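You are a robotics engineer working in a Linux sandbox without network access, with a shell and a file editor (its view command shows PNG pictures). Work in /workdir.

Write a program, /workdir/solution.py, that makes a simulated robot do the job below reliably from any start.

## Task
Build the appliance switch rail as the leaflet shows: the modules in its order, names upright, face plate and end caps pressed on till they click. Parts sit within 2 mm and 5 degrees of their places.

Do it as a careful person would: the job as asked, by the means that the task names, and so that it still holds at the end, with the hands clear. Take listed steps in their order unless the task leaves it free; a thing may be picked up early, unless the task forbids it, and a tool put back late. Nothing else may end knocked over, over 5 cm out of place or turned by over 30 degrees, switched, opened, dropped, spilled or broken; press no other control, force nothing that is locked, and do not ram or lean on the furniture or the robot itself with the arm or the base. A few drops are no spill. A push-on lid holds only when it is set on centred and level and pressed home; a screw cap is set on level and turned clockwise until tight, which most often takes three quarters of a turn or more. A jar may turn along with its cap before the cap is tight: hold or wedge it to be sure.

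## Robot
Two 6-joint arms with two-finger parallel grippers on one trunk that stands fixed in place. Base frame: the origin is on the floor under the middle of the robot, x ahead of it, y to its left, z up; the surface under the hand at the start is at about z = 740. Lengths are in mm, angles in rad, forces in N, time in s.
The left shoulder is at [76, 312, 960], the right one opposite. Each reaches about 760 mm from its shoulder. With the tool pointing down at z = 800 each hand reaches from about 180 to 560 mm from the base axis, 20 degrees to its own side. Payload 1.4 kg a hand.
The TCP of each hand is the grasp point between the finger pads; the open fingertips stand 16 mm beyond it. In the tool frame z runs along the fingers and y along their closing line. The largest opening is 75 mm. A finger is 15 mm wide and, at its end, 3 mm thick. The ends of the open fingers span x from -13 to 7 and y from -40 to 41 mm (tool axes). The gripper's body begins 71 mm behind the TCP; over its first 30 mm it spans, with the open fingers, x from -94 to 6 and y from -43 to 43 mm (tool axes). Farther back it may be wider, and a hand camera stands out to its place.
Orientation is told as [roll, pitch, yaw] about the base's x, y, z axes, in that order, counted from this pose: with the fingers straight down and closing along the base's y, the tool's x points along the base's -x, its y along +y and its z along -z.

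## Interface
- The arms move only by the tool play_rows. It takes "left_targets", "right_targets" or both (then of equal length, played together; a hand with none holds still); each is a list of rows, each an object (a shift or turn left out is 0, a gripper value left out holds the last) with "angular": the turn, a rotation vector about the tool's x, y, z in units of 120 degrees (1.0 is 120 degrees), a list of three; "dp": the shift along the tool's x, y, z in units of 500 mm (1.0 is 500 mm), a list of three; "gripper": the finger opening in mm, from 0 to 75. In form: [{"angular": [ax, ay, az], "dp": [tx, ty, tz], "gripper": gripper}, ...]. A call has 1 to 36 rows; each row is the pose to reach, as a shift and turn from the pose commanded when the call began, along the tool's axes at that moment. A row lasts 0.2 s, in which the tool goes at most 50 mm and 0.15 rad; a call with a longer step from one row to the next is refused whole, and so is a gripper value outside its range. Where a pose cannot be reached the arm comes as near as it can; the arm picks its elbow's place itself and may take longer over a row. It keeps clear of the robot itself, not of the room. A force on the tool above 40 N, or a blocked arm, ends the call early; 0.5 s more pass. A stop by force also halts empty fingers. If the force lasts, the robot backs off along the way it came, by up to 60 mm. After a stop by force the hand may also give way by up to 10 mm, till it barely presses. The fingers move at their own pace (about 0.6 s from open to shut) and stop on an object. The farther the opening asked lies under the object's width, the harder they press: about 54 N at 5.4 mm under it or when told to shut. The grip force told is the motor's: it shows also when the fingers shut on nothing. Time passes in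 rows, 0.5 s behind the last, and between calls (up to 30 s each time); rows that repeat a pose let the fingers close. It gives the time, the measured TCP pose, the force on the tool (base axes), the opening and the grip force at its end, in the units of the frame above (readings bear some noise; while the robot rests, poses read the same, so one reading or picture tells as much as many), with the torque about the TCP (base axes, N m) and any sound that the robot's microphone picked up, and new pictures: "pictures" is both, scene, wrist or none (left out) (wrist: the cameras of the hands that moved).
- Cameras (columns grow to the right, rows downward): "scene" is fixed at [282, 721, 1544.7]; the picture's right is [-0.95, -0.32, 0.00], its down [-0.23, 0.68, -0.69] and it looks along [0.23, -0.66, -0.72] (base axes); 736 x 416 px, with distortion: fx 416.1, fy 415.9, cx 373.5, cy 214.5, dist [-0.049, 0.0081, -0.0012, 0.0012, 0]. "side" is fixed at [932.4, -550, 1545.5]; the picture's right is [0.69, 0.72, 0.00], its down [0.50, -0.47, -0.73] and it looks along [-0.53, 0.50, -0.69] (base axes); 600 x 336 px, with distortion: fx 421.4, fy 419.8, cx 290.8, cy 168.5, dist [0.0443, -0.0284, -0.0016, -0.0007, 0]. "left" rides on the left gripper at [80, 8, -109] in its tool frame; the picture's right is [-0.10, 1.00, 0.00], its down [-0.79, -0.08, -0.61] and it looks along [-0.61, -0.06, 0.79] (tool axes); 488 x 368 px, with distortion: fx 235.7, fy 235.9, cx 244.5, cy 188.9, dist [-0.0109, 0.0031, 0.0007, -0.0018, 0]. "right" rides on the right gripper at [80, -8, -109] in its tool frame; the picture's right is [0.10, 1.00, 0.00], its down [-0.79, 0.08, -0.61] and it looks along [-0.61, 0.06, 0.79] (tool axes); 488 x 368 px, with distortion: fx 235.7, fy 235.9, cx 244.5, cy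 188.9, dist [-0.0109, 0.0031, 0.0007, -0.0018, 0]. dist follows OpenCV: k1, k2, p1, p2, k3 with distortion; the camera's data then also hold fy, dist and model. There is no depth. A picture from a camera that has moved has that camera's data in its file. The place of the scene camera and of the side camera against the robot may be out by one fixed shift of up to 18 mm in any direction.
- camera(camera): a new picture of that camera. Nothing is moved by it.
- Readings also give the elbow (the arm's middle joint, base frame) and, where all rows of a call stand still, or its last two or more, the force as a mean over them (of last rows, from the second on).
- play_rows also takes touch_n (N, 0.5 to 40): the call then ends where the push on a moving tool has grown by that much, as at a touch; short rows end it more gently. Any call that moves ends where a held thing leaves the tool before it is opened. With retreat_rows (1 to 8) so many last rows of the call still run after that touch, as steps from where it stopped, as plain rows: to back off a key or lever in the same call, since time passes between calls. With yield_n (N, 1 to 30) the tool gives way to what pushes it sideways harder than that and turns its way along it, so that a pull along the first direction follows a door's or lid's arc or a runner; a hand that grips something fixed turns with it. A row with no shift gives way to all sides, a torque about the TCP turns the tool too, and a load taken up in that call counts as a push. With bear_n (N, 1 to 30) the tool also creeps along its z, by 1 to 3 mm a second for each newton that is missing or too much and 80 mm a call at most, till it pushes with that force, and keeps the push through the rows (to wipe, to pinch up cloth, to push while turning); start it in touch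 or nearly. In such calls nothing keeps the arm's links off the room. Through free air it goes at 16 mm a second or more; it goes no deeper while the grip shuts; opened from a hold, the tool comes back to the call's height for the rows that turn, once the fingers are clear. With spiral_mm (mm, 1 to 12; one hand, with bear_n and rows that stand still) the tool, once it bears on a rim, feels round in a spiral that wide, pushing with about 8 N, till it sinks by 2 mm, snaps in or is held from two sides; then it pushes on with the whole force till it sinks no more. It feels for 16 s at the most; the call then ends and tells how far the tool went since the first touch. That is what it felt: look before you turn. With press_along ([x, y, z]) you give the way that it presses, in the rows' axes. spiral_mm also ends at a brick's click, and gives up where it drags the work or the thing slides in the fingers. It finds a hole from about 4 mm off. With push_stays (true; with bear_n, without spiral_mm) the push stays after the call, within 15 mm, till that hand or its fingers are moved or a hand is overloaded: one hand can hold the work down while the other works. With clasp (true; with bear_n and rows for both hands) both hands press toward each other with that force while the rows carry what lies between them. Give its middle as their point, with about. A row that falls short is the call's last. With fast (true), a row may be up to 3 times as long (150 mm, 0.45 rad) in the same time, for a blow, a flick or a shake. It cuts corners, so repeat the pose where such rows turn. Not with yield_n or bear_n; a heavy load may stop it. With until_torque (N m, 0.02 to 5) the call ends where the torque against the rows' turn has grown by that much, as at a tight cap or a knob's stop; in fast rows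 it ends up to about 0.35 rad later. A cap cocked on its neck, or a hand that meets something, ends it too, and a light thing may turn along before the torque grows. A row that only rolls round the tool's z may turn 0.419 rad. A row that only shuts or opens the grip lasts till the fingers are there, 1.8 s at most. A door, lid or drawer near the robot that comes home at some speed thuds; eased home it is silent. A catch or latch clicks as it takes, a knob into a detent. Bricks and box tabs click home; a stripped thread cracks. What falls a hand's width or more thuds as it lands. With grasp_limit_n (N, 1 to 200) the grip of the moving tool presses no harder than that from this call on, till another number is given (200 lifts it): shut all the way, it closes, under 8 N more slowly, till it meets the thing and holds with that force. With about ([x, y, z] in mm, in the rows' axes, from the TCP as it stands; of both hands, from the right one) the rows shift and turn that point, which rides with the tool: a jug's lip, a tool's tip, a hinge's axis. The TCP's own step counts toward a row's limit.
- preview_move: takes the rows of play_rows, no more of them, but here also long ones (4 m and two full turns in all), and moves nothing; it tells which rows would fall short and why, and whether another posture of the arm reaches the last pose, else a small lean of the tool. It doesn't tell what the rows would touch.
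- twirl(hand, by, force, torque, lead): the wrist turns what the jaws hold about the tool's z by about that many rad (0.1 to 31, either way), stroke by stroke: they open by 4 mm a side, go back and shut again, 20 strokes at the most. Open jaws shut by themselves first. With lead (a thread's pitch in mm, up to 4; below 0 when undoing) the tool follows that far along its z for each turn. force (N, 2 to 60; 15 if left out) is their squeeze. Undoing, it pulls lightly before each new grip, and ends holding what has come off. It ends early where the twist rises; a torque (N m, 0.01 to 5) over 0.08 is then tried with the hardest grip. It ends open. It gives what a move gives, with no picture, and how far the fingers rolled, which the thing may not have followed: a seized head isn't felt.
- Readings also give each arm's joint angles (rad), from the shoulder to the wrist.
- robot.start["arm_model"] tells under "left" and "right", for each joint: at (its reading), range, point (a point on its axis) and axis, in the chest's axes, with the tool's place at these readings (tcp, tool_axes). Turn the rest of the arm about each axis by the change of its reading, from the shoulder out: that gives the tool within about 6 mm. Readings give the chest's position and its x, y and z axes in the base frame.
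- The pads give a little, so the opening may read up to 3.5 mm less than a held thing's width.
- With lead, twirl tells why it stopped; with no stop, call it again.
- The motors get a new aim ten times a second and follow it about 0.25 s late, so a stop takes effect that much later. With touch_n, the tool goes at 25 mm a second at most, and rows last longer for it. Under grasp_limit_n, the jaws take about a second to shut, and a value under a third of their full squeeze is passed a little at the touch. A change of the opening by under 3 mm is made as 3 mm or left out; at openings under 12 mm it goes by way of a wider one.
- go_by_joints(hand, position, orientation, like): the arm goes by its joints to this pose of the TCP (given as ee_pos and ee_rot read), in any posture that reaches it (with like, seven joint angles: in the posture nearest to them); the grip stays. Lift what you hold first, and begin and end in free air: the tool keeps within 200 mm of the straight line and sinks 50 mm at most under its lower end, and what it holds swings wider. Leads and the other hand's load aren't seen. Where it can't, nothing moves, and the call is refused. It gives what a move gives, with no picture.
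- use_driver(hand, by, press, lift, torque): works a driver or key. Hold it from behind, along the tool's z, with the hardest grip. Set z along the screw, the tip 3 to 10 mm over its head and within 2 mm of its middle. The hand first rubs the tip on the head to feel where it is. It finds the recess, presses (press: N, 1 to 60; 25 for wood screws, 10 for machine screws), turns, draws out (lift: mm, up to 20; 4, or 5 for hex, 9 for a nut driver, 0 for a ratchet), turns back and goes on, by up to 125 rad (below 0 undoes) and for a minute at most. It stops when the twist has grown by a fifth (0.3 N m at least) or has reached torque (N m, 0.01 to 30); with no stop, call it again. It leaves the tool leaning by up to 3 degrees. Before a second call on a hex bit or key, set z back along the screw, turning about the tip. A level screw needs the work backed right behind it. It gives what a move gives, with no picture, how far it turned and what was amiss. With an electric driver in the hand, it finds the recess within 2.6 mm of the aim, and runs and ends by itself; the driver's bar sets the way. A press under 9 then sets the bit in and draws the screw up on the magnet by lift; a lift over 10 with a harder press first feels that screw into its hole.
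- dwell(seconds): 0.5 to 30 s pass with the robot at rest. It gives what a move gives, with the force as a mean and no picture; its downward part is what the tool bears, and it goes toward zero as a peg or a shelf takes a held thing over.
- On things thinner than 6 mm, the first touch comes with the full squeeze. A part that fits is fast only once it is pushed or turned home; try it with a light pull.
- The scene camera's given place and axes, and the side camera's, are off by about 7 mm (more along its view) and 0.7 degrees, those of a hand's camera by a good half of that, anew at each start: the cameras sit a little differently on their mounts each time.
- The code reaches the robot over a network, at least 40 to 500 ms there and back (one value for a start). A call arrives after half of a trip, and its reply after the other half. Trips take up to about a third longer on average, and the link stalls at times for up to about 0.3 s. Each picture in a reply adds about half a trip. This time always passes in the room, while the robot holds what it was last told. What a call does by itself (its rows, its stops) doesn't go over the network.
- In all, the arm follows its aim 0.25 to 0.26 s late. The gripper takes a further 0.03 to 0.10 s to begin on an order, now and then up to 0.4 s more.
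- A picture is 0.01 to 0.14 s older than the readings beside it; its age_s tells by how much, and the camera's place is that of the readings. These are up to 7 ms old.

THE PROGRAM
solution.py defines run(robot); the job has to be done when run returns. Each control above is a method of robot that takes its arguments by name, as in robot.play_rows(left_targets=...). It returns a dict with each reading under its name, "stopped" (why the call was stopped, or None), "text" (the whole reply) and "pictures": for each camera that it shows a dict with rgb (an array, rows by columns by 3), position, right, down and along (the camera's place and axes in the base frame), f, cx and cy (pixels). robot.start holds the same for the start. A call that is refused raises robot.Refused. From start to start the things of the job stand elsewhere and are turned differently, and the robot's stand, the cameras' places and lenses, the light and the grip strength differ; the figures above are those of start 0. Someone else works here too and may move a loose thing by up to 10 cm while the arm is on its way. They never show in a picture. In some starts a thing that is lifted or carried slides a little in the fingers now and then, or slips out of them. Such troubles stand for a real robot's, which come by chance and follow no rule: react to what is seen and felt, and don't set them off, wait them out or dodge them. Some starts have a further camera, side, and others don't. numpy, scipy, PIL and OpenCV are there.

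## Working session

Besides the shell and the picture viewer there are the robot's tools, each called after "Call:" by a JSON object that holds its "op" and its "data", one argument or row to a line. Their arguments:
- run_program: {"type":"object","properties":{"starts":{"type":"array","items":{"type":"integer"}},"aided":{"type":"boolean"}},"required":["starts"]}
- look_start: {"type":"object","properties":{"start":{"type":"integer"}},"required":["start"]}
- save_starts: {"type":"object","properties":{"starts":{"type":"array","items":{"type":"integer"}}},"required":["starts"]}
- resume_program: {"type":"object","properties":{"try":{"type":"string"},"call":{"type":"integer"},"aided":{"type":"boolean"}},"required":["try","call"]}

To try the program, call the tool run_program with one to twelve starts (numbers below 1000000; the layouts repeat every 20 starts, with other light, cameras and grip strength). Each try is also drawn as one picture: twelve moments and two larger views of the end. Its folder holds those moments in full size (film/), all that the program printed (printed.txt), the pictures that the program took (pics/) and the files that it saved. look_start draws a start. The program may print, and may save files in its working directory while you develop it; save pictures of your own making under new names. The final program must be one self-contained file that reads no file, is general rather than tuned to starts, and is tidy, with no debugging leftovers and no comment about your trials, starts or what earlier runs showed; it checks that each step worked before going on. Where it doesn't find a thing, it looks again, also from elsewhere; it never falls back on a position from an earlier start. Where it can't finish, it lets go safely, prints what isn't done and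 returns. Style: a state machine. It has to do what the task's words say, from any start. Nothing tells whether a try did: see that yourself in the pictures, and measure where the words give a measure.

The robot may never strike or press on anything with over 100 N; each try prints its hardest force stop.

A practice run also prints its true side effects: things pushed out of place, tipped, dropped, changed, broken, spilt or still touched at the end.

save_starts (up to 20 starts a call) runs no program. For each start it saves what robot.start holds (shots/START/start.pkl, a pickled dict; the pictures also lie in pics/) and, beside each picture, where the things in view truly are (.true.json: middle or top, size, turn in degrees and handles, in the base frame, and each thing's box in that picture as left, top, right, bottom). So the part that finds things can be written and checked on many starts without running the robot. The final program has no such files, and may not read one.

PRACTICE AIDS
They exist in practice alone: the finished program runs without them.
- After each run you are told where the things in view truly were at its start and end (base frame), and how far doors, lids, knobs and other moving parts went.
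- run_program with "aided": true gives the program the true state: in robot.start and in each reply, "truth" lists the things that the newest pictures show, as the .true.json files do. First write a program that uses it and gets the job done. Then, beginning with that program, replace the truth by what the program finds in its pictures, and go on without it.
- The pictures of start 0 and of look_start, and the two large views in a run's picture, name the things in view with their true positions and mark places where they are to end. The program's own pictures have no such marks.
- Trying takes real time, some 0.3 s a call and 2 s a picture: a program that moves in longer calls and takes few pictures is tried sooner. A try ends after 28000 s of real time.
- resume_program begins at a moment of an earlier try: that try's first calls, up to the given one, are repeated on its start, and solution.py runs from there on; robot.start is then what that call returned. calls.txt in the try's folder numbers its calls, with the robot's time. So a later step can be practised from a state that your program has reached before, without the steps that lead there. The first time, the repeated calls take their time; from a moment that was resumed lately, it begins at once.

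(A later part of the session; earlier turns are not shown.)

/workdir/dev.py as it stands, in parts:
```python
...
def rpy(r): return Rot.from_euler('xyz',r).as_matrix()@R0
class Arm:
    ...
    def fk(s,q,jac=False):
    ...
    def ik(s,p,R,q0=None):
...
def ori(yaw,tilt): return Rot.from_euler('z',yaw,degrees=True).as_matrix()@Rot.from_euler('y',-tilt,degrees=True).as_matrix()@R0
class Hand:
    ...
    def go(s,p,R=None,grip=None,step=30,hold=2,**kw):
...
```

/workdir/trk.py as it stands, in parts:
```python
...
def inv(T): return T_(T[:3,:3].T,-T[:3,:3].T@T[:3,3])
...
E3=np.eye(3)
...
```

View /workdir/v/m.jpg

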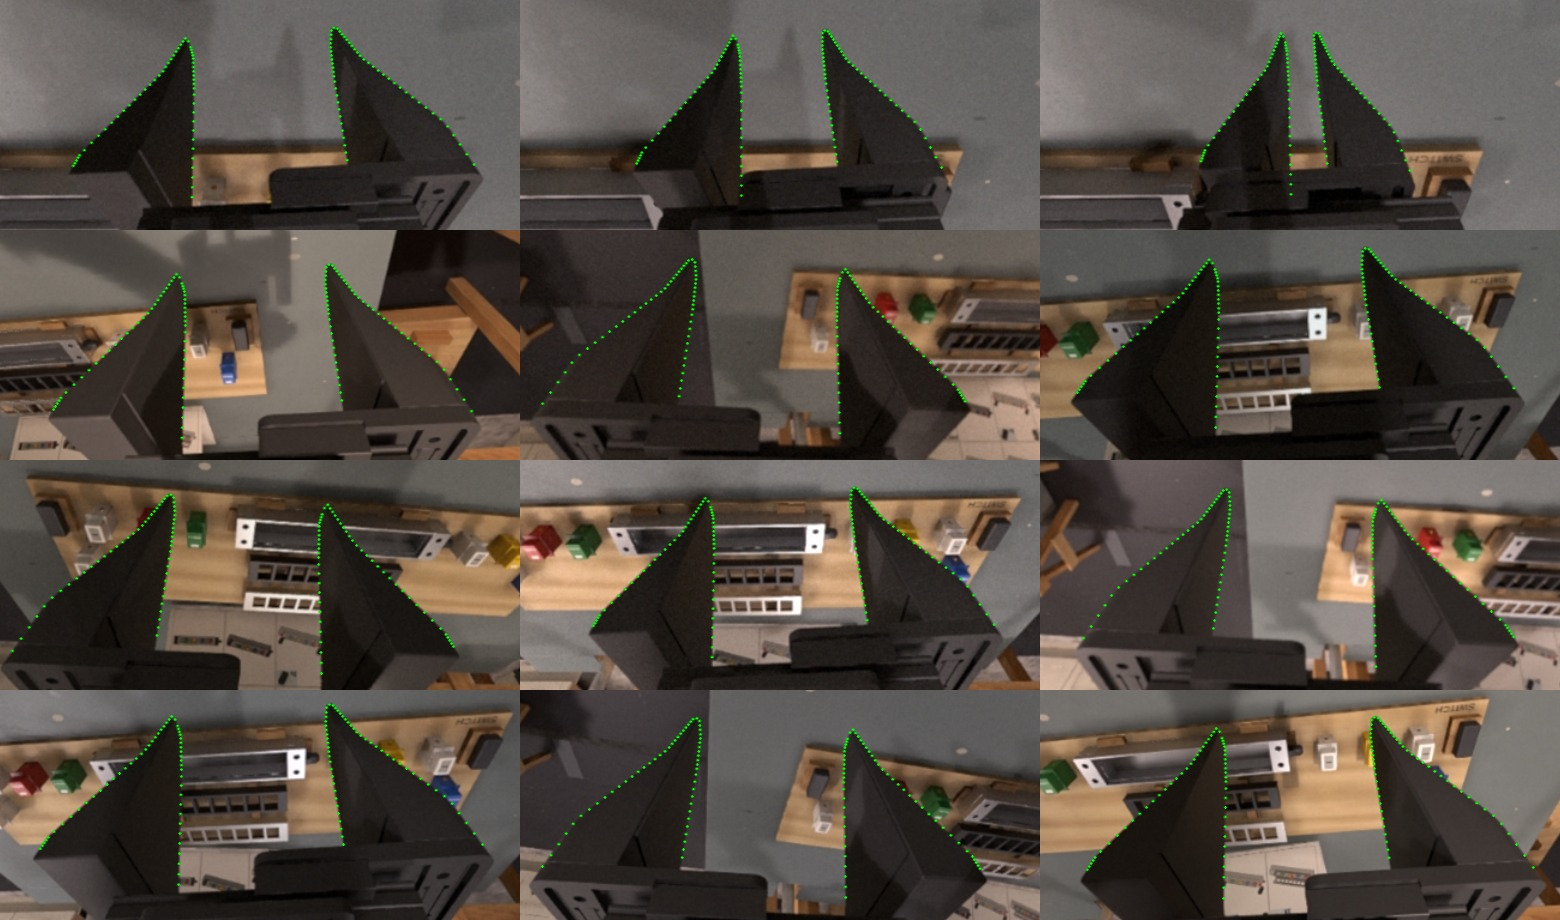

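```bash
cd /workdir; cat > g4.py <<'E'
import pickle
from trk import *
np.set_printoptions(precision=1,suppress=True,linewidth=200)
d,V=pickle.load(open('v/V2.pkl','rb'));X,C,Cn=pickle.load(open('v/fing.pkl','rb'))
for v in V:
    if v.s==6 and v.side=='left':continue
    T=v.T@inv(C[(v.s,v.side)]);r=Rot.from_matrix(T[:3,:3]@v.Tread[:3,:3].T).as_rotvec(degrees=True)
    print(v.s,v.side[0],v.Tread[:3,3].round().astype(int),'dp',T[:3,3]-v.Tread[:3,3],'base',r,'tool',v.Tread[:3,:3].T@r,'q',v.q[[0,3,5]])
E
python3 g4.py
```

```text
1 l [673 138 843] dp [ -2.    7.3 -18.7] base [0.1 6.5 1. ] tool [-0.8  6.5 -0.7] q [0.3 0.3 0.2]
1 l [602 121 825] dp [ -1.8  11.4 -14.8] base [0.7 6.3 1.6] tool [-1.4  6.3 -0.9] q [0.4 0.5 0.3]
1 l [588  62 822] dp [  0.4  14.2 -17.1] base [1.5 6.1 1.5] tool [-2.1  6.2 -0.2] q [0.5 0.4 0.4]
1 l [521  63 823] dp [  0.5  15.9 -11.9] base [2.  6.  1.8] tool [-2.5  6.  -0.5] q [0.5 0.5 0.5]
1 l [517 161 822] dp [-2.8  8.4 -7.3] base [0.8 6.2 1.9] tool [-1.5  6.3 -1.4] q [0.3 0.7 0.3]
1 l [511 281 827] dp [-3.6 -0.  -1.8] base [-0.5  6.1  2.1] tool [ 0.1  6.2 -2.1] q [0.  0.8 0. ]
1 l [488 400 834] dp [-5.  -1.5 -3.2] base [-1.6  5.8  2.6] tool [ 5.8 -1.6 -2.6] q [-0.1  1.  -1.7]
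1 l [487 290 829] dp [-4.4  5.1 -1.2] base [0.5 5.8 2.3] tool [ 5.7  0.4 -2.4] q [ 0.1  1.  -1.5]
1 l [489 149 832] dp [-1.9 14.4 -1. ] base [2.1 5.5 2.3] tool [ 5.4  2.1 -2.3] q [ 0.4  1.1 -1.2]
1 l [542 120 836] dp [-6.  11.9 -4.8] base [1.7 6.7 1.9] tool [ 5.3  1.8 -4.5] q [ 0.3  1.1 -1.2]
1 r [659 -59 836] dp [-7.2  6.2  8. ] base [ 0.4 -2.5 -0. ] tool [-0.2 -2.5  0.3] q [0.4 0.4 0.3]
1 r [582 -64 825] dp [-3.6  4.3  6. ] base [ 0.3 -2.5 -0.3] tool [-0.1 -2.5  0.5] q [0.5 0.5 0.4]
1 r [520 -65 826] dp [-1.9  4.7  3.4] base [ 0.4 -2.6 -0.2] tool [-0.3 -2.6  0.4] q [0.5 0.9 0.5]
1 r [ 509 -189  820] dp [-0.9  4.   2.8] base [-0.3 -2.9 -0.1] tool [ 0.2 -2.9  0. ] q [0.2 0.9 0.2]
2 l [ 469  200 1002] dp [-1.4 -1.   2.6] base [-0.7 -0.2  4.3] tool [-0.  -0.3 -4.3] q [0.2 1.5 0.2]
2 l [448 120 963] dp [-0.4 -0.7  1.2] base [-0.2 -0.4  4.3] tool [-0.2 -0.4 -4.3] q [0.4 1.5 0.4]
2 l [517 259 945] dp [-1.6 -2.4  2.1] base [-0.7 -0.3  4.1] tool [-0.  -0.3 -4.2] q [0.1 1.3 0.1]
2 l [512 314 836] dp [-0.4 -2.6  1.9] base [-0.7 -0.3  4.1] tool [-0.1 -0.3 -4.2] q [-0.   0.9 -0. ]
2 l [532 414 828] dp [-0.8 -3.1  1.7] base [-1.2 -0.4  4. ] tool [ 0.1 -0.3 -4.1] q [-0.2  0.8 -0.2]
2 l [490 406 826] dp [-4.9  3.2  1.6] base [-0.  -0.3  4.5] tool [-0.4 -0.1 -4.5] q [-0.1  1.  -1.7]
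2 l [492 274 832] dp [-4.2  3.4  2. ] base [ 0.2 -0.3  4.4] tool [-0.4  0.2 -4.4] q [ 0.2  1.  -1.4]
2 l [490 107 834] dp [-3.9  5.6  0.9] base [0.4 0.8 4.2] tool [-0.3  0.5 -4.3] q [ 0.4  1.  -1.1]
2 l [560 125 833] dp [-4.9  4.2  0.6] base [0.5 2.3 3.4] tool [-0.1  0.5 -4.1] q [ 0.2  1.1 -1.3]
2 l [521 135 835] dp [-0.4  0.5  1. ] base [-1.5 -0.   3.9] tool [ 0.1 -0.1 -4.2] q [0.4 0.7 0.3]
2 l [601 115 838] dp [-1.   0.6  0.2] base [-2.5  0.   3.3] tool [-0.1 -0.  -4.2] q [0.4 0.4 0.3]
2 l [662 132 834] dp [-2.6 -2.4  0. ] base [-3.   0.3  2.5] tool [ 0.2  0.3 -3.9] q [0.3 0.2 0.2]
2 r [ 468 -201 1004] dp [-1.9  1.7  3.5] base [ 1.1 -2.1 -1.7] tool [-0.8 -2.1  1.8] q [0.2 1.5 0.2]
2 r [ 449 -120  963] dp [-1.4  3.2  2.7] base [ 1.1 -1.9 -1.6] tool [-0.9 -1.9  1.7] q [0.4 1.5 0.4]
2 r [ 518 -261  944] dp [-2.6  1.8  3.1] base [ 0.7 -2.2 -1.6] tool [-0.4 -2.2  1.7] q [0.1 1.4 0.1]
2 r [ 513 -227  839] dp [-0.7  1.4  3.4] base [ 0.9 -2.2 -1.7] tool [-0.5 -2.2  1.8] q [0.2 0.9 0.1]
2 r [ 530 -327  826] dp [-1.2  1.2  3.7] base [ 0.5 -2.2 -1.5] tool [-0.1 -2.2  1.6] q [-0.1  0.8 -0.1]
2 r [ 490 -316  825] dp [-2.7 -1.4  2.3] base [ 0.6 -2.5 -1.8] tool [ 2.5 -0.7  1.8] q [ 0.1  1.  -1.5]
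2 r [ 491 -184  832] dp [-2.7  0.7  3.3] base [ 0.5 -2.  -1.6] tool [ 2.  -0.5  1.5] q [ 0.4  1.1 -1.2]
2 r [491 -62 834] dp [-2.8  0.   3. ] base [ 0.6 -1.5 -1.7] tool [ 1.9 -0.6  1.3] q [ 0.5  1.  -1.1]
2 r [561 -80 835] dp [-3.8 -1.1  3.6] base [ 0.3 -1.1 -1.2] tool [ 1.6 -0.3  0.4] q [ 0.3  1.1 -1.2]
2 r [521 -90 838] dp [-1.5  2.5  3.9] base [ 1.4 -1.8 -1.4] tool [-0.9 -1.8  1.8] q [0.4 0.8 0.4]
2 r [601 -71 838] dp [-3.   2.1  5.6] base [ 1.7 -1.5 -1.1] tool [-0.7 -1.5  1.9] q [0.5 0.5 0.4]
2 r [664 -89 834] dp [-5.   3.5  6.2] base [ 1.8 -1.6 -0.5] tool [-0.9 -1.6  1.7] q [0.4 0.3 0.3]
6 r [ 469 -202 1001] dp [-1.7 -4.2 -1.4] base [-0.4  3.   3.8] tool [-0.3  3.  -3.8] q [0.2 1.4 0.2]
6 r [ 449 -123  962] dp [-0.1 -6.6 -0.7] base [-0.7  3.1  3.7] tool [ 0.4  3.1 -3.8] q [0.4 1.4 0.4]
6 r [ 519 -261  943] dp [-2.7 -0.9 -1.1] base [-0.1  2.9  4.2] tool [-0.7  2.9 -4.1] q [0.1 1.3 0.1]
6 r [ 511 -227  829] dp [-1.5 -4.5 -1.3] base [-0.2  3.2  3.9] tool [-0.5  3.2 -3.8] q [0.2 0.9 0.2]
6 r [ 527 -324  819] dp [-2.4  0.3 -2.5] base [-0.   3.1  4.1] tool [-1.   3.1 -4. ] q [-0.1  0.8 -0. ]
6 r [ 489 -316  824] dp [ 1.1 -0.9 -2.3] base [1.2 2.8 3.7] tool [-2.8 -1.2 -3.7] q [ 0.1  1.  -1.5]
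6 r [ 490 -185  834] dp [ 2.9 -4.4 -0.8] base [-0.1  3.1  3.8] tool [-3.1  0.1 -3.7] q [ 0.4  1.1 -1.2]
6 r [491 -61 835] dp [ 3.5 -8.2 -2.9] base [-0.9  2.1  3.6] tool [-2.9  0.9 -3. ] q [ 0.5  1.  -1. ]
6 r [559 -80 831] dp [ 0.4 -5.  -4.3] base [-0.4  0.9  3.4] tool [-2.6  0.4 -2.3] q [ 0.3  1.1 -1.2]
6 r [600 -73 840] dp [ 0.7 -9.4 -9.2] base [-3.3  3.5  3.6] tool [ 0.4  3.6 -4.9] q [0.4 0.5 0.4]
6 r [664 -89 836] dp [ -0.3  -6.2 -11.1] base [-3.9  3.6  3.6] tool [-0.1  3.6 -5.3] q [0.4 0.3 0.3]
```

```bash
cd /workdir; cat > g5.py <<'E'
import pickle
from trk import *
from dev import Arm
np.set_printoptions(precision=1,suppress=True,linewidth=200)
d,V=pickle.load(open('v/V2.pkl','rb'));X,C,Cn=pickle.load(open('v/fing.pkl','rb'))
st=pickle.load(open('shots/1/start.pkl','rb'))
for key in sorted({(v.s,v.side) for v in V}):
    A=Arm(st,key[1]);F=[];Y=[]
    for v in V:
        if (v.s,v.side)!=key:continue
        T=v.T@inv(C[key]);Y.append(np.r_[T[:3,3]-v.Tread[:3,3],Rot.from_matrix(T[:3,:3]@v.Tread[:3,:3].T).as_rotvec()])
        p,R,J=A.fk(v.q,True);Z=np.zeros((3,3))
        F.append(np.hstack([J,np.vstack([E3,Z]),np.vstack([R,Z]),np.vstack([Z,R])]))
    F=np.array(F);Y=np.array(Y);w=np.array([1,1,1,200,200,200.]);pr=np.array([.02,.02,.03,.05,.05,.05,5,5,5,5,5,5,.01,.01,.01])
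    Fw=(F*w[:,None]).reshape(-1,15);x=np.linalg.solve(Fw.T@Fw+np.diag(1/pr**2),Fw.T@(Y*w).ravel())
    r=Y-F@x;print(key,np.degrees(x[:6]),x[6:12],np.degrees(x[12:]),'rms',r[:,:3].std(0),np.degrees(r[:,3:].std(0)).round(2).tolist(),'max',np.abs(r[:,:3]).max(0))
E
python3 g5.py
```

```text
(1, 'left') [-0.3  0.4  0.2  5.7 -0.7  1.9] [22.4  3.  -3.  -0.4 -0.3 -4. ] [-0.3  0.2 -0.1] rms [1.1 1.3 0.9] [0.17, 0.15, 0.16] max [2.2 2.4 1.7]
(1, 'right') [ 0.5 -0.5  1.  -2.3  0.9  0.4] [-6.9 -0.3 -1.6 -1.6  0.2 -4.2] [-0.1 -0.6  0. ] rms [0.7 0.7 0.4] [0.11, 0.14, 0.17] max [1.1 0.9 0.6]
(2, 'left') [ 0.  -0.7  0.7 -0.1  0.1  4.1] [ 1.9  2.9 -3.5  0.6 -1.5 -2.6] [-0.   0.  -0.1] rms [0.6 0.9 0.7] [0.19, 0.19, 0.17] max [1.  1.8 1.4]
(2, 'right') [-0.1 -0.5  0.2 -1.8 -0.1  1.5] [-7.6 -1.5 -3.3  0.4  1.2 -3.4] [0.  0.1 0. ] rms [0.6 0.7 0.5] [0.25, 0.19, 0.19] max [1.1 1.3 0.9]
(6, 'left') [-0.1 -0.8  0.7 -2.2 -0.6  0.1] [-7.   2.1 -3.6  0.5 -1.3 -3.2] [-0.1  0.2  0. ] rms [0.5 0.8 0.6] [0.22, 0.28, 0.2] max [0.9 1.5 1. ]
(6, 'right') [-0.4  0.4 -0.3  3.  -1.1 -4.1] [11.3  0.4 -1.9  0.9  0.9 -2.1] [ 0.1  0.  -0.2] rms [0.9 1.1 0.5] [0.19, 0.23, 0.2] max [1.9 2.2 0.9]
```

```bash
cd /workdir; cat dev.py > solution.py; cat >> solution.py <<'E'
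import pickle
def run(robot):
    np.set_printoptions(precision=1,suppress=True,linewidth=200)
    L=Hand(robot,'left');A=L.arm;rng=np.random.default_rng(0);out={}
    L.go((400,150,960),ori(0,15))
    def play(qs):
        rows=[]
        for q in qs:
            p,R=A.fk(q);rows.append(dict(dp=list(L.R.T@(p-L.p)/500),angular=list(Rot.from_matrix(L.R.T@R).as_rotvec()/np.radians(120))))
        L.last=robot.play_rows(left_targets=rows);L.p,L.R=p,R
    def now():
        p=np.array(L.last['left_ee_pos']);R=rpy(L.last['left_ee_rot']);q=np.array(L.last['left_joint angles'])[[0,1,3,4,5,6]]
        return p,R,A.ik(p,R,q)[0]
    D=np.array([3.5,17,12,8,8,7])/1000
    for p0,R0_ in(((484,100,850),ori(0,22)),((484,60,850),ori(-90,20))):
      L.go(p0,R0_)
      for meth in('sign','dither','dither2'):
        b=np.zeros(6);u={1:D.copy(),-1:-D.copy()};E=[]
        for k in range(10):
            p=np.array(p0)+rng.normal(0,1,3)*(3,3,8);R=Rot.from_rotvec(rng.normal(0,.01,3)).as_matrix()@R0_
            qd=A.ik(p,R,now()[2])[0];row=[]
            for it in range(3):
                q=now()[2];e=qd-q;qc0=A.ik(L.p,L.R,q)[0]
                if meth=='sign':
                    qc=np.where(np.abs(e)<D*.12,qc0,qd+np.where(e>0,u[1],u[-1]))
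                    play([(qc+qc0)/2,qc,qc]);q2=now()[2]
                    for j in range(6):
                        s=1 if e[j]>0 else -1
                        if abs(e[j])<D[j]*.12:continue
                        if (q2[j]-q[j])*s>D[j]*.1:u[s][j]+=.5*(qc[j]-q2[j]-u[s][j])
                        else:u[s][j]+=s*D[j]*.15
                else:
                    amp=[0,1.4,1.4,-1.25,-1.25,1.1,1.1,-1,-1,.85,.85,-.7,-.7,0] if meth=='dither' else [0,1.8,-1.7,1.55,-1.4,1.25,-1.1,1,-.85,.7,-.5,0]
                    play([qd+b+a*D for a in amp]);q2=now()[2];b+=(qd-q2)*(.8 if k==0 else .5)
                pm,Rm,_=now();row.append(np.r_[pm-p,Rot.from_matrix(Rm@R.T).as_rotvec()*1000])
            E.append(row)
        E=np.array(E)[1:];print(meth,'b',b*1000,'u',u[1]*1000,u[-1]*1000);print(np.sqrt((E**2).mean(0)))
E
```

```text
(no output)
```

Call:
{"op": "run_program", "data": {
  "starts": [1,4]
}}

```text
start 1: the program ran to its end; ended at 542 s after 183 calls; force stops 0; side effects: none; picture: runs/006_start1/film.png
truly, at the start (base frame, mm): module grid middle [571.0, 45.0, 768.0], turned -90.0 degrees; red hob module middle [493.0, -225.0, 774.0], turned -90.0 degrees; white fuse module middle [493.0, 250.0, 774.0], turned -90.0 degrees; blue fridge module middle [568.0, 415.0, 774.0], turned -90.0 degrees; white fuse module middle [493.0, 380.0, 774.0], turned -90.0 degrees; yellow hood module middle [493.0, 315.0, 774.0], turned -90.0 degrees; white fuse module middle [568.0, -325.0, 774.0], turned -90.0 degrees; green washer module middle [493.0, -160.0, 774.0], turned -90.0 degrees; white fuse module middle [493.0, -290.0, 774.0], turned -90.0 degrees; face plate middle [656.0, 45.0, 767.0], turned -90.0 degrees; end cap middle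 [493.0, 445.0, 766.0], turned -90.0 degrees; end cap middle [493.0, -355.0, 766.0], turned -90.0 degrees; aluminium trough middle [484.0, 56.0, 769.0], turned -90.0 degrees; switch kit board middle [568.0, 45.0, 751.0], turned -90.0 degrees
truly, at the end (base frame, mm): module grid middle [571.0, 45.0, 768.0], turned -90.0 degrees; red hob module middle [493.0, -225.0, 774.0], turned -90.0 degrees; white fuse module middle [493.0, 250.0, 774.0], turned -90.0 degrees; blue fridge module middle [568.0, 415.0, 774.0], turned -90.0 degrees; white fuse module middle [493.0, 380.0, 774.0], turned -90.0 degrees; yellow hood module middle [493.0, 315.0, 774.0], turned -90.0 degrees; white fuse module middle [568.0, -325.0, 774.0], turned -90.0 degrees; green washer module middle [493.0, -160.0, 774.0], turned -90.0 degrees; white fuse module middle [493.0, -290.0, 774.0], turned -90.0 degrees; face plate middle [656.0, 45.0, 767.0], turned -90.0 degrees; end cap middle [493.0, 445.0, 766.0], turned -90.0 degrees; end cap middle [493.0, -355.0, 766.0], turned -90.0 degrees; aluminium trough middle [484.0, 56.0, 769.0], turned -90.0 degrees; switch kit board middle [568.0, 45.0, 751.0], turned -90.0 degrees; switch rail leaflet middle [813.0, -9.0, 873.0], turned -89.0 degrees
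sign b [0. 0. 0. 0. 0. 0.] u [ 2.5 12.6  8.8  1.1  6.   3.9] [ -3.6 -17.7  -7.1  -5.3  -3.2  -4.1]
[[1.  1.1 1.5 3.4 4.3 3.1]
 [1.6 1.3 1.8 4.1 4.4 2.8]
 [1.  1.  1.7 3.7 5.6 2.5]]
dither b [ 2.2 -3.1 -1.5  7.   2.3  0.9] u [ 3.5 17.  12.   8.   8.   7. ] [ -3.5 -17.  -12.   -8.   -8.   -7. ]
[[1.1 1.5 2.1 3.3 4.5 2.2]
 [1.6 1.  1.4 3.2 3.9 2.4]
 [1.1 0.8 2.1 2.2 2.3 1.8]]
dither2 b [ 1.4  0.9 -5.6  2.5  1.4  0.4] u [ 3.5 17.  12.   8.   8.   7. ] [ -3.5 -17.  -12.   -8.   -8.   -7. ]
[[1.3 0.6 1.4 3.4 3.1 1.5]
 [1.1 0.7 1.7 1.2 3.4 2. ]
 [0.8 0.5 0.9 2.  2.3 2.1]]
sign b [0. 0. 0. 0. 0. 0.] u [ 4.4 16.3  0.9  3.2  7.6  3.5] [ -2.7 -17.1 -11.1   0.3  -6.8  -6.6]
[[1.1 1.  1.3 4.3 3.8 3.3]
 [0.8 0.6 0.7 2.1 3.4 2.1]
 [1.3 0.6 1.6 3.1 4.8 2.1]]
dither b [ 0.1 -2.3 -2.7  4.2 -1.5  0.7] u [ 3.5 17.  12.   8.   8.   7. ] [ -3.5 -17.  -12.   -8.   -8.   -7. ]
[[1.2 0.9 2.  4.1 4.6 3.2]
 [1.5 0.8 2.2 2.7 3.4 2.7]
 [0.9 1.1 2.  3.2 4.5 2.5]]
dither2 b [-0.5  3.8 -6.3  5.  -0.  -1.3] u [ 3.5 17.  12.   8.   8.   7. ] [ -3.5 -17.  -12.   -8.   -8.   -7. ]
[[0.9 0.6 1.9 2.8 3.2 2.6]
 [1.4 0.6 3.  3.4 5.5 2. ]
 [1.1 1.1 2.2 2.3 4.6 2.1]]

start 4: the program ran to its end; ended at 479 s after 183 calls; force stops 0; side effects: none; picture: runs/006_start4/film.png
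truly, at the start (base frame, mm): module grid middle [571.0, 45.0, 768.0], turned -90.0 degrees; red hob module middle [493.0, -225.0, 774.0], turned -90.0 degrees; white fuse module middle [493.0, 250.0, 774.0], turned -90.0 degrees; blue fridge module middle [568.0, 415.0, 774.0], turned -90.0 degrees; white fuse module middle [493.0, 380.0, 774.0], turned -90.0 degrees; yellow hood module middle [493.0, 315.0, 774.0], turned -90.0 degrees; white fuse module middle [568.0, -325.0, 774.0], turned -90.0 degrees; green washer module middle [493.0, -160.0, 774.0], turned -90.0 degrees; white fuse module middle [493.0, -290.0, 774.0], turned -90.0 degrees; face plate middle [656.0, 45.0, 767.0], turned -90.0 degrees; end cap middle [493.0, 445.0, 766.0], turned -90.0 degrees; end cap middle [493.0, -355.0, 766.0], turned -90.0 degrees; aluminium trough middle [484.0, 56.0, 769.0], turned -90.0 degrees; switch kit board middle [568.0, 45.0, 751.0], turned -90.0 degrees
truly, at the end (base frame, mm): module grid middle [571.0, 45.0, 768.0], turned -90.0 degrees; red hob module middle [493.0, -225.0, 774.0], turned -90.0 degrees; white fuse module middle [493.0, 250.0, 774.0], turned -90.0 degrees; blue fridge module middle [568.0, 415.0, 774.0], turned -90.0 degrees; white fuse module middle [493.0, 380.0, 774.0], turned -90.0 degrees; yellow hood module middle [493.0, 315.0, 774.0], turned -90.0 degrees; white fuse module middle [568.0, -325.0, 774.0], turned -90.0 degrees; green washer module middle [493.0, -160.0, 774.0], turned -90.0 degrees; white fuse module middle [493.0, -290.0, 774.0], turned -90.0 degrees; face plate middle [656.0, 45.0, 767.0], turned -90.0 degrees; end cap middle [493.0, 445.0, 766.0], turned -90.0 degrees; end cap middle [493.0, -355.0,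 766.0], turned -90.0 degrees; aluminium trough middle [484.0, 56.0, 769.0], turned -90.0 degrees; switch kit board middle [568.0, 45.0, 751.0], turned -90.0 degrees; switch rail leaflet middle [841.0, 28.0, 873.0], turned -84.0 degrees
sign b [0. 0. 0. 0. 0. 0.] u [ 3.5 11.5  6.3  2.6  4.   2.8] [ -1.7 -19.9  -2.9  -6.4  -0.6  -4.8]
[[1.1 0.7 1.4 3.  4.4 1.3]
 [1.3 0.8 1.1 2.3 4.9 2.3]
 [0.5 0.9 0.9 1.7 2.6 2.7]]
dither b [ 0.3 -3.7 -0.1  0.7  2.1  1.1] u [ 3.5 17.  12.   8.   8.   7. ] [ -3.5 -17.  -12.   -8.   -8.   -7. ]
[[0.9 0.9 0.9 2.2 3.  3.1]
 [0.8 0.8 1.3 1.9 3.2 1.6]
 [1.2 0.9 0.9 2.9 4.6 1.8]]
dither2 b [-0.  -5.1  3.7 -3.2  0.   0.2] u [ 3.5 17.  12.   8.   8.   7. ] [ -3.5 -17.  -12.   -8.   -8.   -7. ]
[[0.6 0.5 1.1 2.5 2.8 1.3]
 [0.7 0.9 0.8 2.3 2.9 2. ]
 [0.8 0.9 0.8 3.  3.6 2.2]]
sign b [0. 0. 0. 0. 0. 0.] u [ 3.1 13.5  5.4  5.9  2.3  4.1] [ -3.2 -19.7  -5.1  -5.3  -6.7  -5. ]
[[0.9 0.9 1.4 2.6 3.9 3.2]
 [0.7 0.5 0.9 1.7 2.5 2.5]
 [1.4 0.8 1.9 4.4 6.1 2.9]]
dither b [ 1.8 -6.7  4.2  1.  -0.6  2.5] u [ 3.5 17.  12.   8.   8.   7. ] [ -3.5 -17.  -12.   -8.   -8.   -7. ]
[[1.  0.7 2.2 2.1 4.5 1.8]
 [1.1 0.5 1.3 2.  3.9 2.4]
 [0.7 0.4 1.2 1.8 3.3 1.3]]
dither2 b [ 0.8 -6.1  4.5 -1.9 -0.6  0.7] u [ 3.5 17.  12.   8.   8.   7. ] [ -3.5 -17.  -12.   -8.   -8.   -7. ]
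[[0.6 0.6 1.9 1.9 3.  0.8]
 [0.9 0.6 0.9 2.  2.4 1.5]
 [1.  0.9 1.9 2.7 4.1 2.4]]
```

```bash
cd /workdir; ls -la; wc -l *.py; cat kin.py dev.py
```

```text
total 104
drwxr-xr-x  7 agent agent  4096 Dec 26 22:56 .
drwxr-xr-x 22 root  root   4096 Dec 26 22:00 ..
-rw-r--r--  1 agent agent  3024 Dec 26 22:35 dev.py
-rw-r--r--  1 agent agent   381 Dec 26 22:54 f1.py
-rw-r--r--  1 agent agent  4026 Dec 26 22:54 f2.py
-rw-r--r--  1 agent agent   713 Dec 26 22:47 g1.py
-rw-r--r--  1 agent agent  1664 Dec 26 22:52 g2.py
-rw-r--r--  1 agent agent  1319 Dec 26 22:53 g3.py
-rw-r--r--  1 agent agent   468 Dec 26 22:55 g4.py
-rw-r--r--  1 agent agent  1016 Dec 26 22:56 g5.py
-rw-r--r--  1 agent agent   859 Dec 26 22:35 id1.py
-rw-r--r--  1 agent agent   837 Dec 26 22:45 id2.py
-rw-r--r--  1 agent agent  2772 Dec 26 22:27 kin.py
-rw-r--r--  1 agent agent   789 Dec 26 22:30 mont.py
drwxr-xr-x  2 agent agent  4096 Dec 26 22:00 pics
-rw-r--r--  1 agent agent   325 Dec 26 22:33 rot.py
drwxr-xr-x  9 agent agent  4096 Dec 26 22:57 runs
drwxr-xr-x 22 agent agent  4096 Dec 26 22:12 shots
-rw-r--r--  1 agent agent  5090 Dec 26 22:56 solution.py
drwxr-xr-x  3 agent agent  4096 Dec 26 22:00 start0
-rw-r--r--  1 agent agent   862 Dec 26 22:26 summ.py
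-rw-r--r--  1 agent agent 10001 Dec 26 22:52 trk.py
drwxr-xr-x  2 agent agent  4096 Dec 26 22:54 v
   57 dev.py
    9 f1.py
   69 f2.py
   16 g1.py
   31 g2.py
   28 g3.py
    8 g4.py
   16 g5.py
   20 id1.py
   20 id2.py
   47 kin.py
   14 mont.py
    6 rot.py
   94 solution.py
   10 summ.py
  159 trk.py
  604 total
import numpy as np, pickle
from scipy.spatial.transform import Rotation as Rot
from scipy.optimize import least_squares
R0=np.diag([-1.,1,-1])
def rpy(r): return Rot.from_euler('xyz',r).as_matrix()@R0
class Arm:
    def __init__(s,start,side):
        m=start['arm_model'][side]; k=[0,1,3,4,5,6]
        s.at=np.array(m['at'])[k]; s.rng=np.array(m['range'])[k]
        s.pt=np.array(m['point'])[k]+np.array(start['chest position']); s.ax=np.array(m['axis'])[k]; s.ax/=np.linalg.norm(s.ax,axis=1)[:,None]
        s.tcp=np.array(m['tcp'])+np.array(start['chest position']); s.R=np.array(m['tool_axes']).T
    def fk(s,q,jac=False):
        R=np.eye(3);t=np.zeros(3);A=[];P=[]
        for i in range(6):
            A.append(R@s.ax[i]);P.append(R@s.pt[i]+t)
            Ri=Rot.from_rotvec(s.ax[i]*(q[i]-s.at[i])).as_matrix()
            t=R@(s.pt[i]-Ri@s.pt[i])+t; R=R@Ri
        p=R@s.tcp+t
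        if jac:
            A=np.array(A);P=np.array(P)
            return p,R@s.R,np.vstack([np.cross(A,p-P).T,A.T])
        return p,R@s.R
    def ik(s,p,R,q0=None):
        q=(s.at if q0 is None else q0).copy()
        for it in range(80):
            pp,RR,J=s.fk(q,True)
            e=np.r_[p-pp,200*Rot.from_matrix(R@RR.T).as_rotvec()]
            if np.linalg.norm(e)<0.05:break
            J=J*np.array([1,1,1,200,200,200])[:,None]
            dq=np.linalg.solve(J.T@J+100*np.eye(6),J.T@e)
            dq*=min(1,0.3/np.abs(dq).max())
            q=np.clip(q+dq,s.rng[:,0],s.rng[:,1])
        return q,np.linalg.norm(e)
if __name__=='__main__':
    st=pickle.load(open('shots/1/start.pkl','rb'))
    A={k:Arm(st,k) for k in('left','right')}
    np.set_printoptions(precision=2,suppress=True,linewidth=200)
    print(A['left'].at,A['left'].rng,A['right'].at)
    for name,side,p in [('slot1','left',(484,140,790)),('slot1','right',(484,140,790)),('slot3','left',(484,85,790)),('slot5','left',(484,30,790)),('slot5','right',(484,30,790)),('slot8','right',(484,-55,790)),('slot8','left',(484,-55,790)),('blue','left',(568,415,790)),('wh','right',(568,-325,790)),('wh','left',(493,250,790)),('red','right',(493,-225,790)),('grid c','left',(571,45,770)),('grid e','left',(571,150,770)),('grid e','right',(571,-60,770)),('plate c','left',(656,45,770)),('plate e','left',(656,155,770)),('plate e','right',(656,-65,770)),('cap','left',(493,445,775)),('cap','right',(493,-355,775))]:
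        print(name,side,p)
        for yaw in(-90,0,90,180):
            out=[]
            for tilt in range(-60,61,10):
                R=Rot.from_euler('z',yaw,degrees=True).as_matrix()@Rot.from_euler('y',-tilt,degrees=True).as_matrix()@R0
                q,e=A[side].ik(np.array(p,float),R)
                if e<0.5: out.append(f'{tilt}:{q[2]:.2f}')
            print('    yaw',yaw,' '.join(out))
import numpy as np, pickle
from scipy.spatial.transform import Rotation as Rot
from scipy.optimize import least_squares
R0=np.diag([-1.,1,-1])
def rpy(r): return Rot.from_euler('xyz',r).as_matrix()@R0
class Arm:
    def __init__(s,start,side):
        m=start['arm_model'][side]; k=[0,1,3,4,5,6]
        s.at=np.array(m['at'])[k]; s.rng=np.array(m['range'])[k]
        s.pt=np.array(m['point'])[k]+np.array(start['chest position']); s.ax=np.array(m['axis'])[k]; s.ax/=np.linalg.norm(s.ax,axis=1)[:,None]
        s.tcp=np.array(m['tcp'])+np.array(start['chest position']); s.R=np.array(m['tool_axes']).T
    def fk(s,q,jac=False):
        R=np.eye(3);t=np.zeros(3);A=[];P=[]
        for i in range(6):
            A.append(R@s.ax[i]);P.append(R@s.pt[i]+t)
            Ri=Rot.from_rotvec(s.ax[i]*(q[i]-s.at[i])).as_matrix()
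            t=R@(s.pt[i]-Ri@s.pt[i])+t; R=R@Ri
        p=R@s.tcp+t
        if jac:
            A=np.array(A);P=np.array(P)
            return p,R@s.R,np.vstack([np.cross(A,p-P).T,A.T])
        return p,R@s.R
    def ik(s,p,R,q0=None):
        q=(s.at if q0 is None else q0).copy()
        for it in range(80):
            pp,RR,J=s.fk(q,True)
            e=np.r_[p-pp,200*Rot.from_matrix(R@RR.T).as_rotvec()]
            if np.linalg.norm(e)<0.05:break
            J=J*np.array([1,1,1,200,200,200])[:,None]
            dq=np.linalg.solve(J.T@J+100*np.eye(6),J.T@e)
            dq*=min(1,0.3/np.abs(dq).max())
            q=np.clip(q+dq,s.rng[:,0],s.rng[:,1])
        return q,np.linalg.norm(e)
def ori(yaw,tilt): return Rot.from_euler('z',yaw,degrees=True).as_matrix()@Rot.from_euler('y',-tilt,degrees=True).as_matrix()@R0
class Hand:
    verbose=False
    def __init__(s,robot,side):
        s.robot=robot;s.arm=Arm(robot.start,side);s.side=side;s.last=robot.start
        s.p=np.array(robot.start[side+'_ee_pos']);s.R=rpy(robot.start[side+'_ee_rot'])
    def rows(s,p,R,grip=None,step=30,hold=2):
        dp=s.R.T@(np.array(p,float)-s.p);dr=Rot.from_matrix(s.R.T@R).as_rotvec()
        n=int(max(1,np.ceil(np.linalg.norm(dp)/step),np.ceil(np.linalg.norm(dr)/0.12)))
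        rows=[dict(dp=list(dp*min(1,k/n)/500),angular=list(dr*min(1,k/n)/np.radians(120))) for k in range(1,n+1+hold)]
        if grip is not None:
            for r in rows:r['gripper']=grip
        return rows
    def go(s,p,R=None,grip=None,step=30,hold=2,**kw):
        R=s.R if R is None else R
        q,e=s.arm.ik(np.array(p,float),R)
        if e>0.5 or q[2]<0.45:
            print('UNREACHABLE',s.side,p,e,q);return None
        r=s.robot.play_rows(**{s.side+'_targets':s.rows(p,R,grip,step,hold)},**kw)
        s.p=np.array(p,float);s.R=R;s.last=r
        m=np.array(r[s.side+'_ee_pos']);Rm=rpy(r[s.side+'_ee_rot'])
        if r['stopped'] and 'measured one' in r['stopped']: s.p=m;s.R=Rm
        if s.verbose: print(s.side,'t',r['time_s'],'cmd',np.round(p,1),'err',np.round(m-p,1),np.round(np.degrees(Rot.from_matrix(Rm@R.T).as_rotvec()),1),'F',r[s.side+'_ft_force'],r[s.side+'_grip_width'],r['stopped'])
        return r
```

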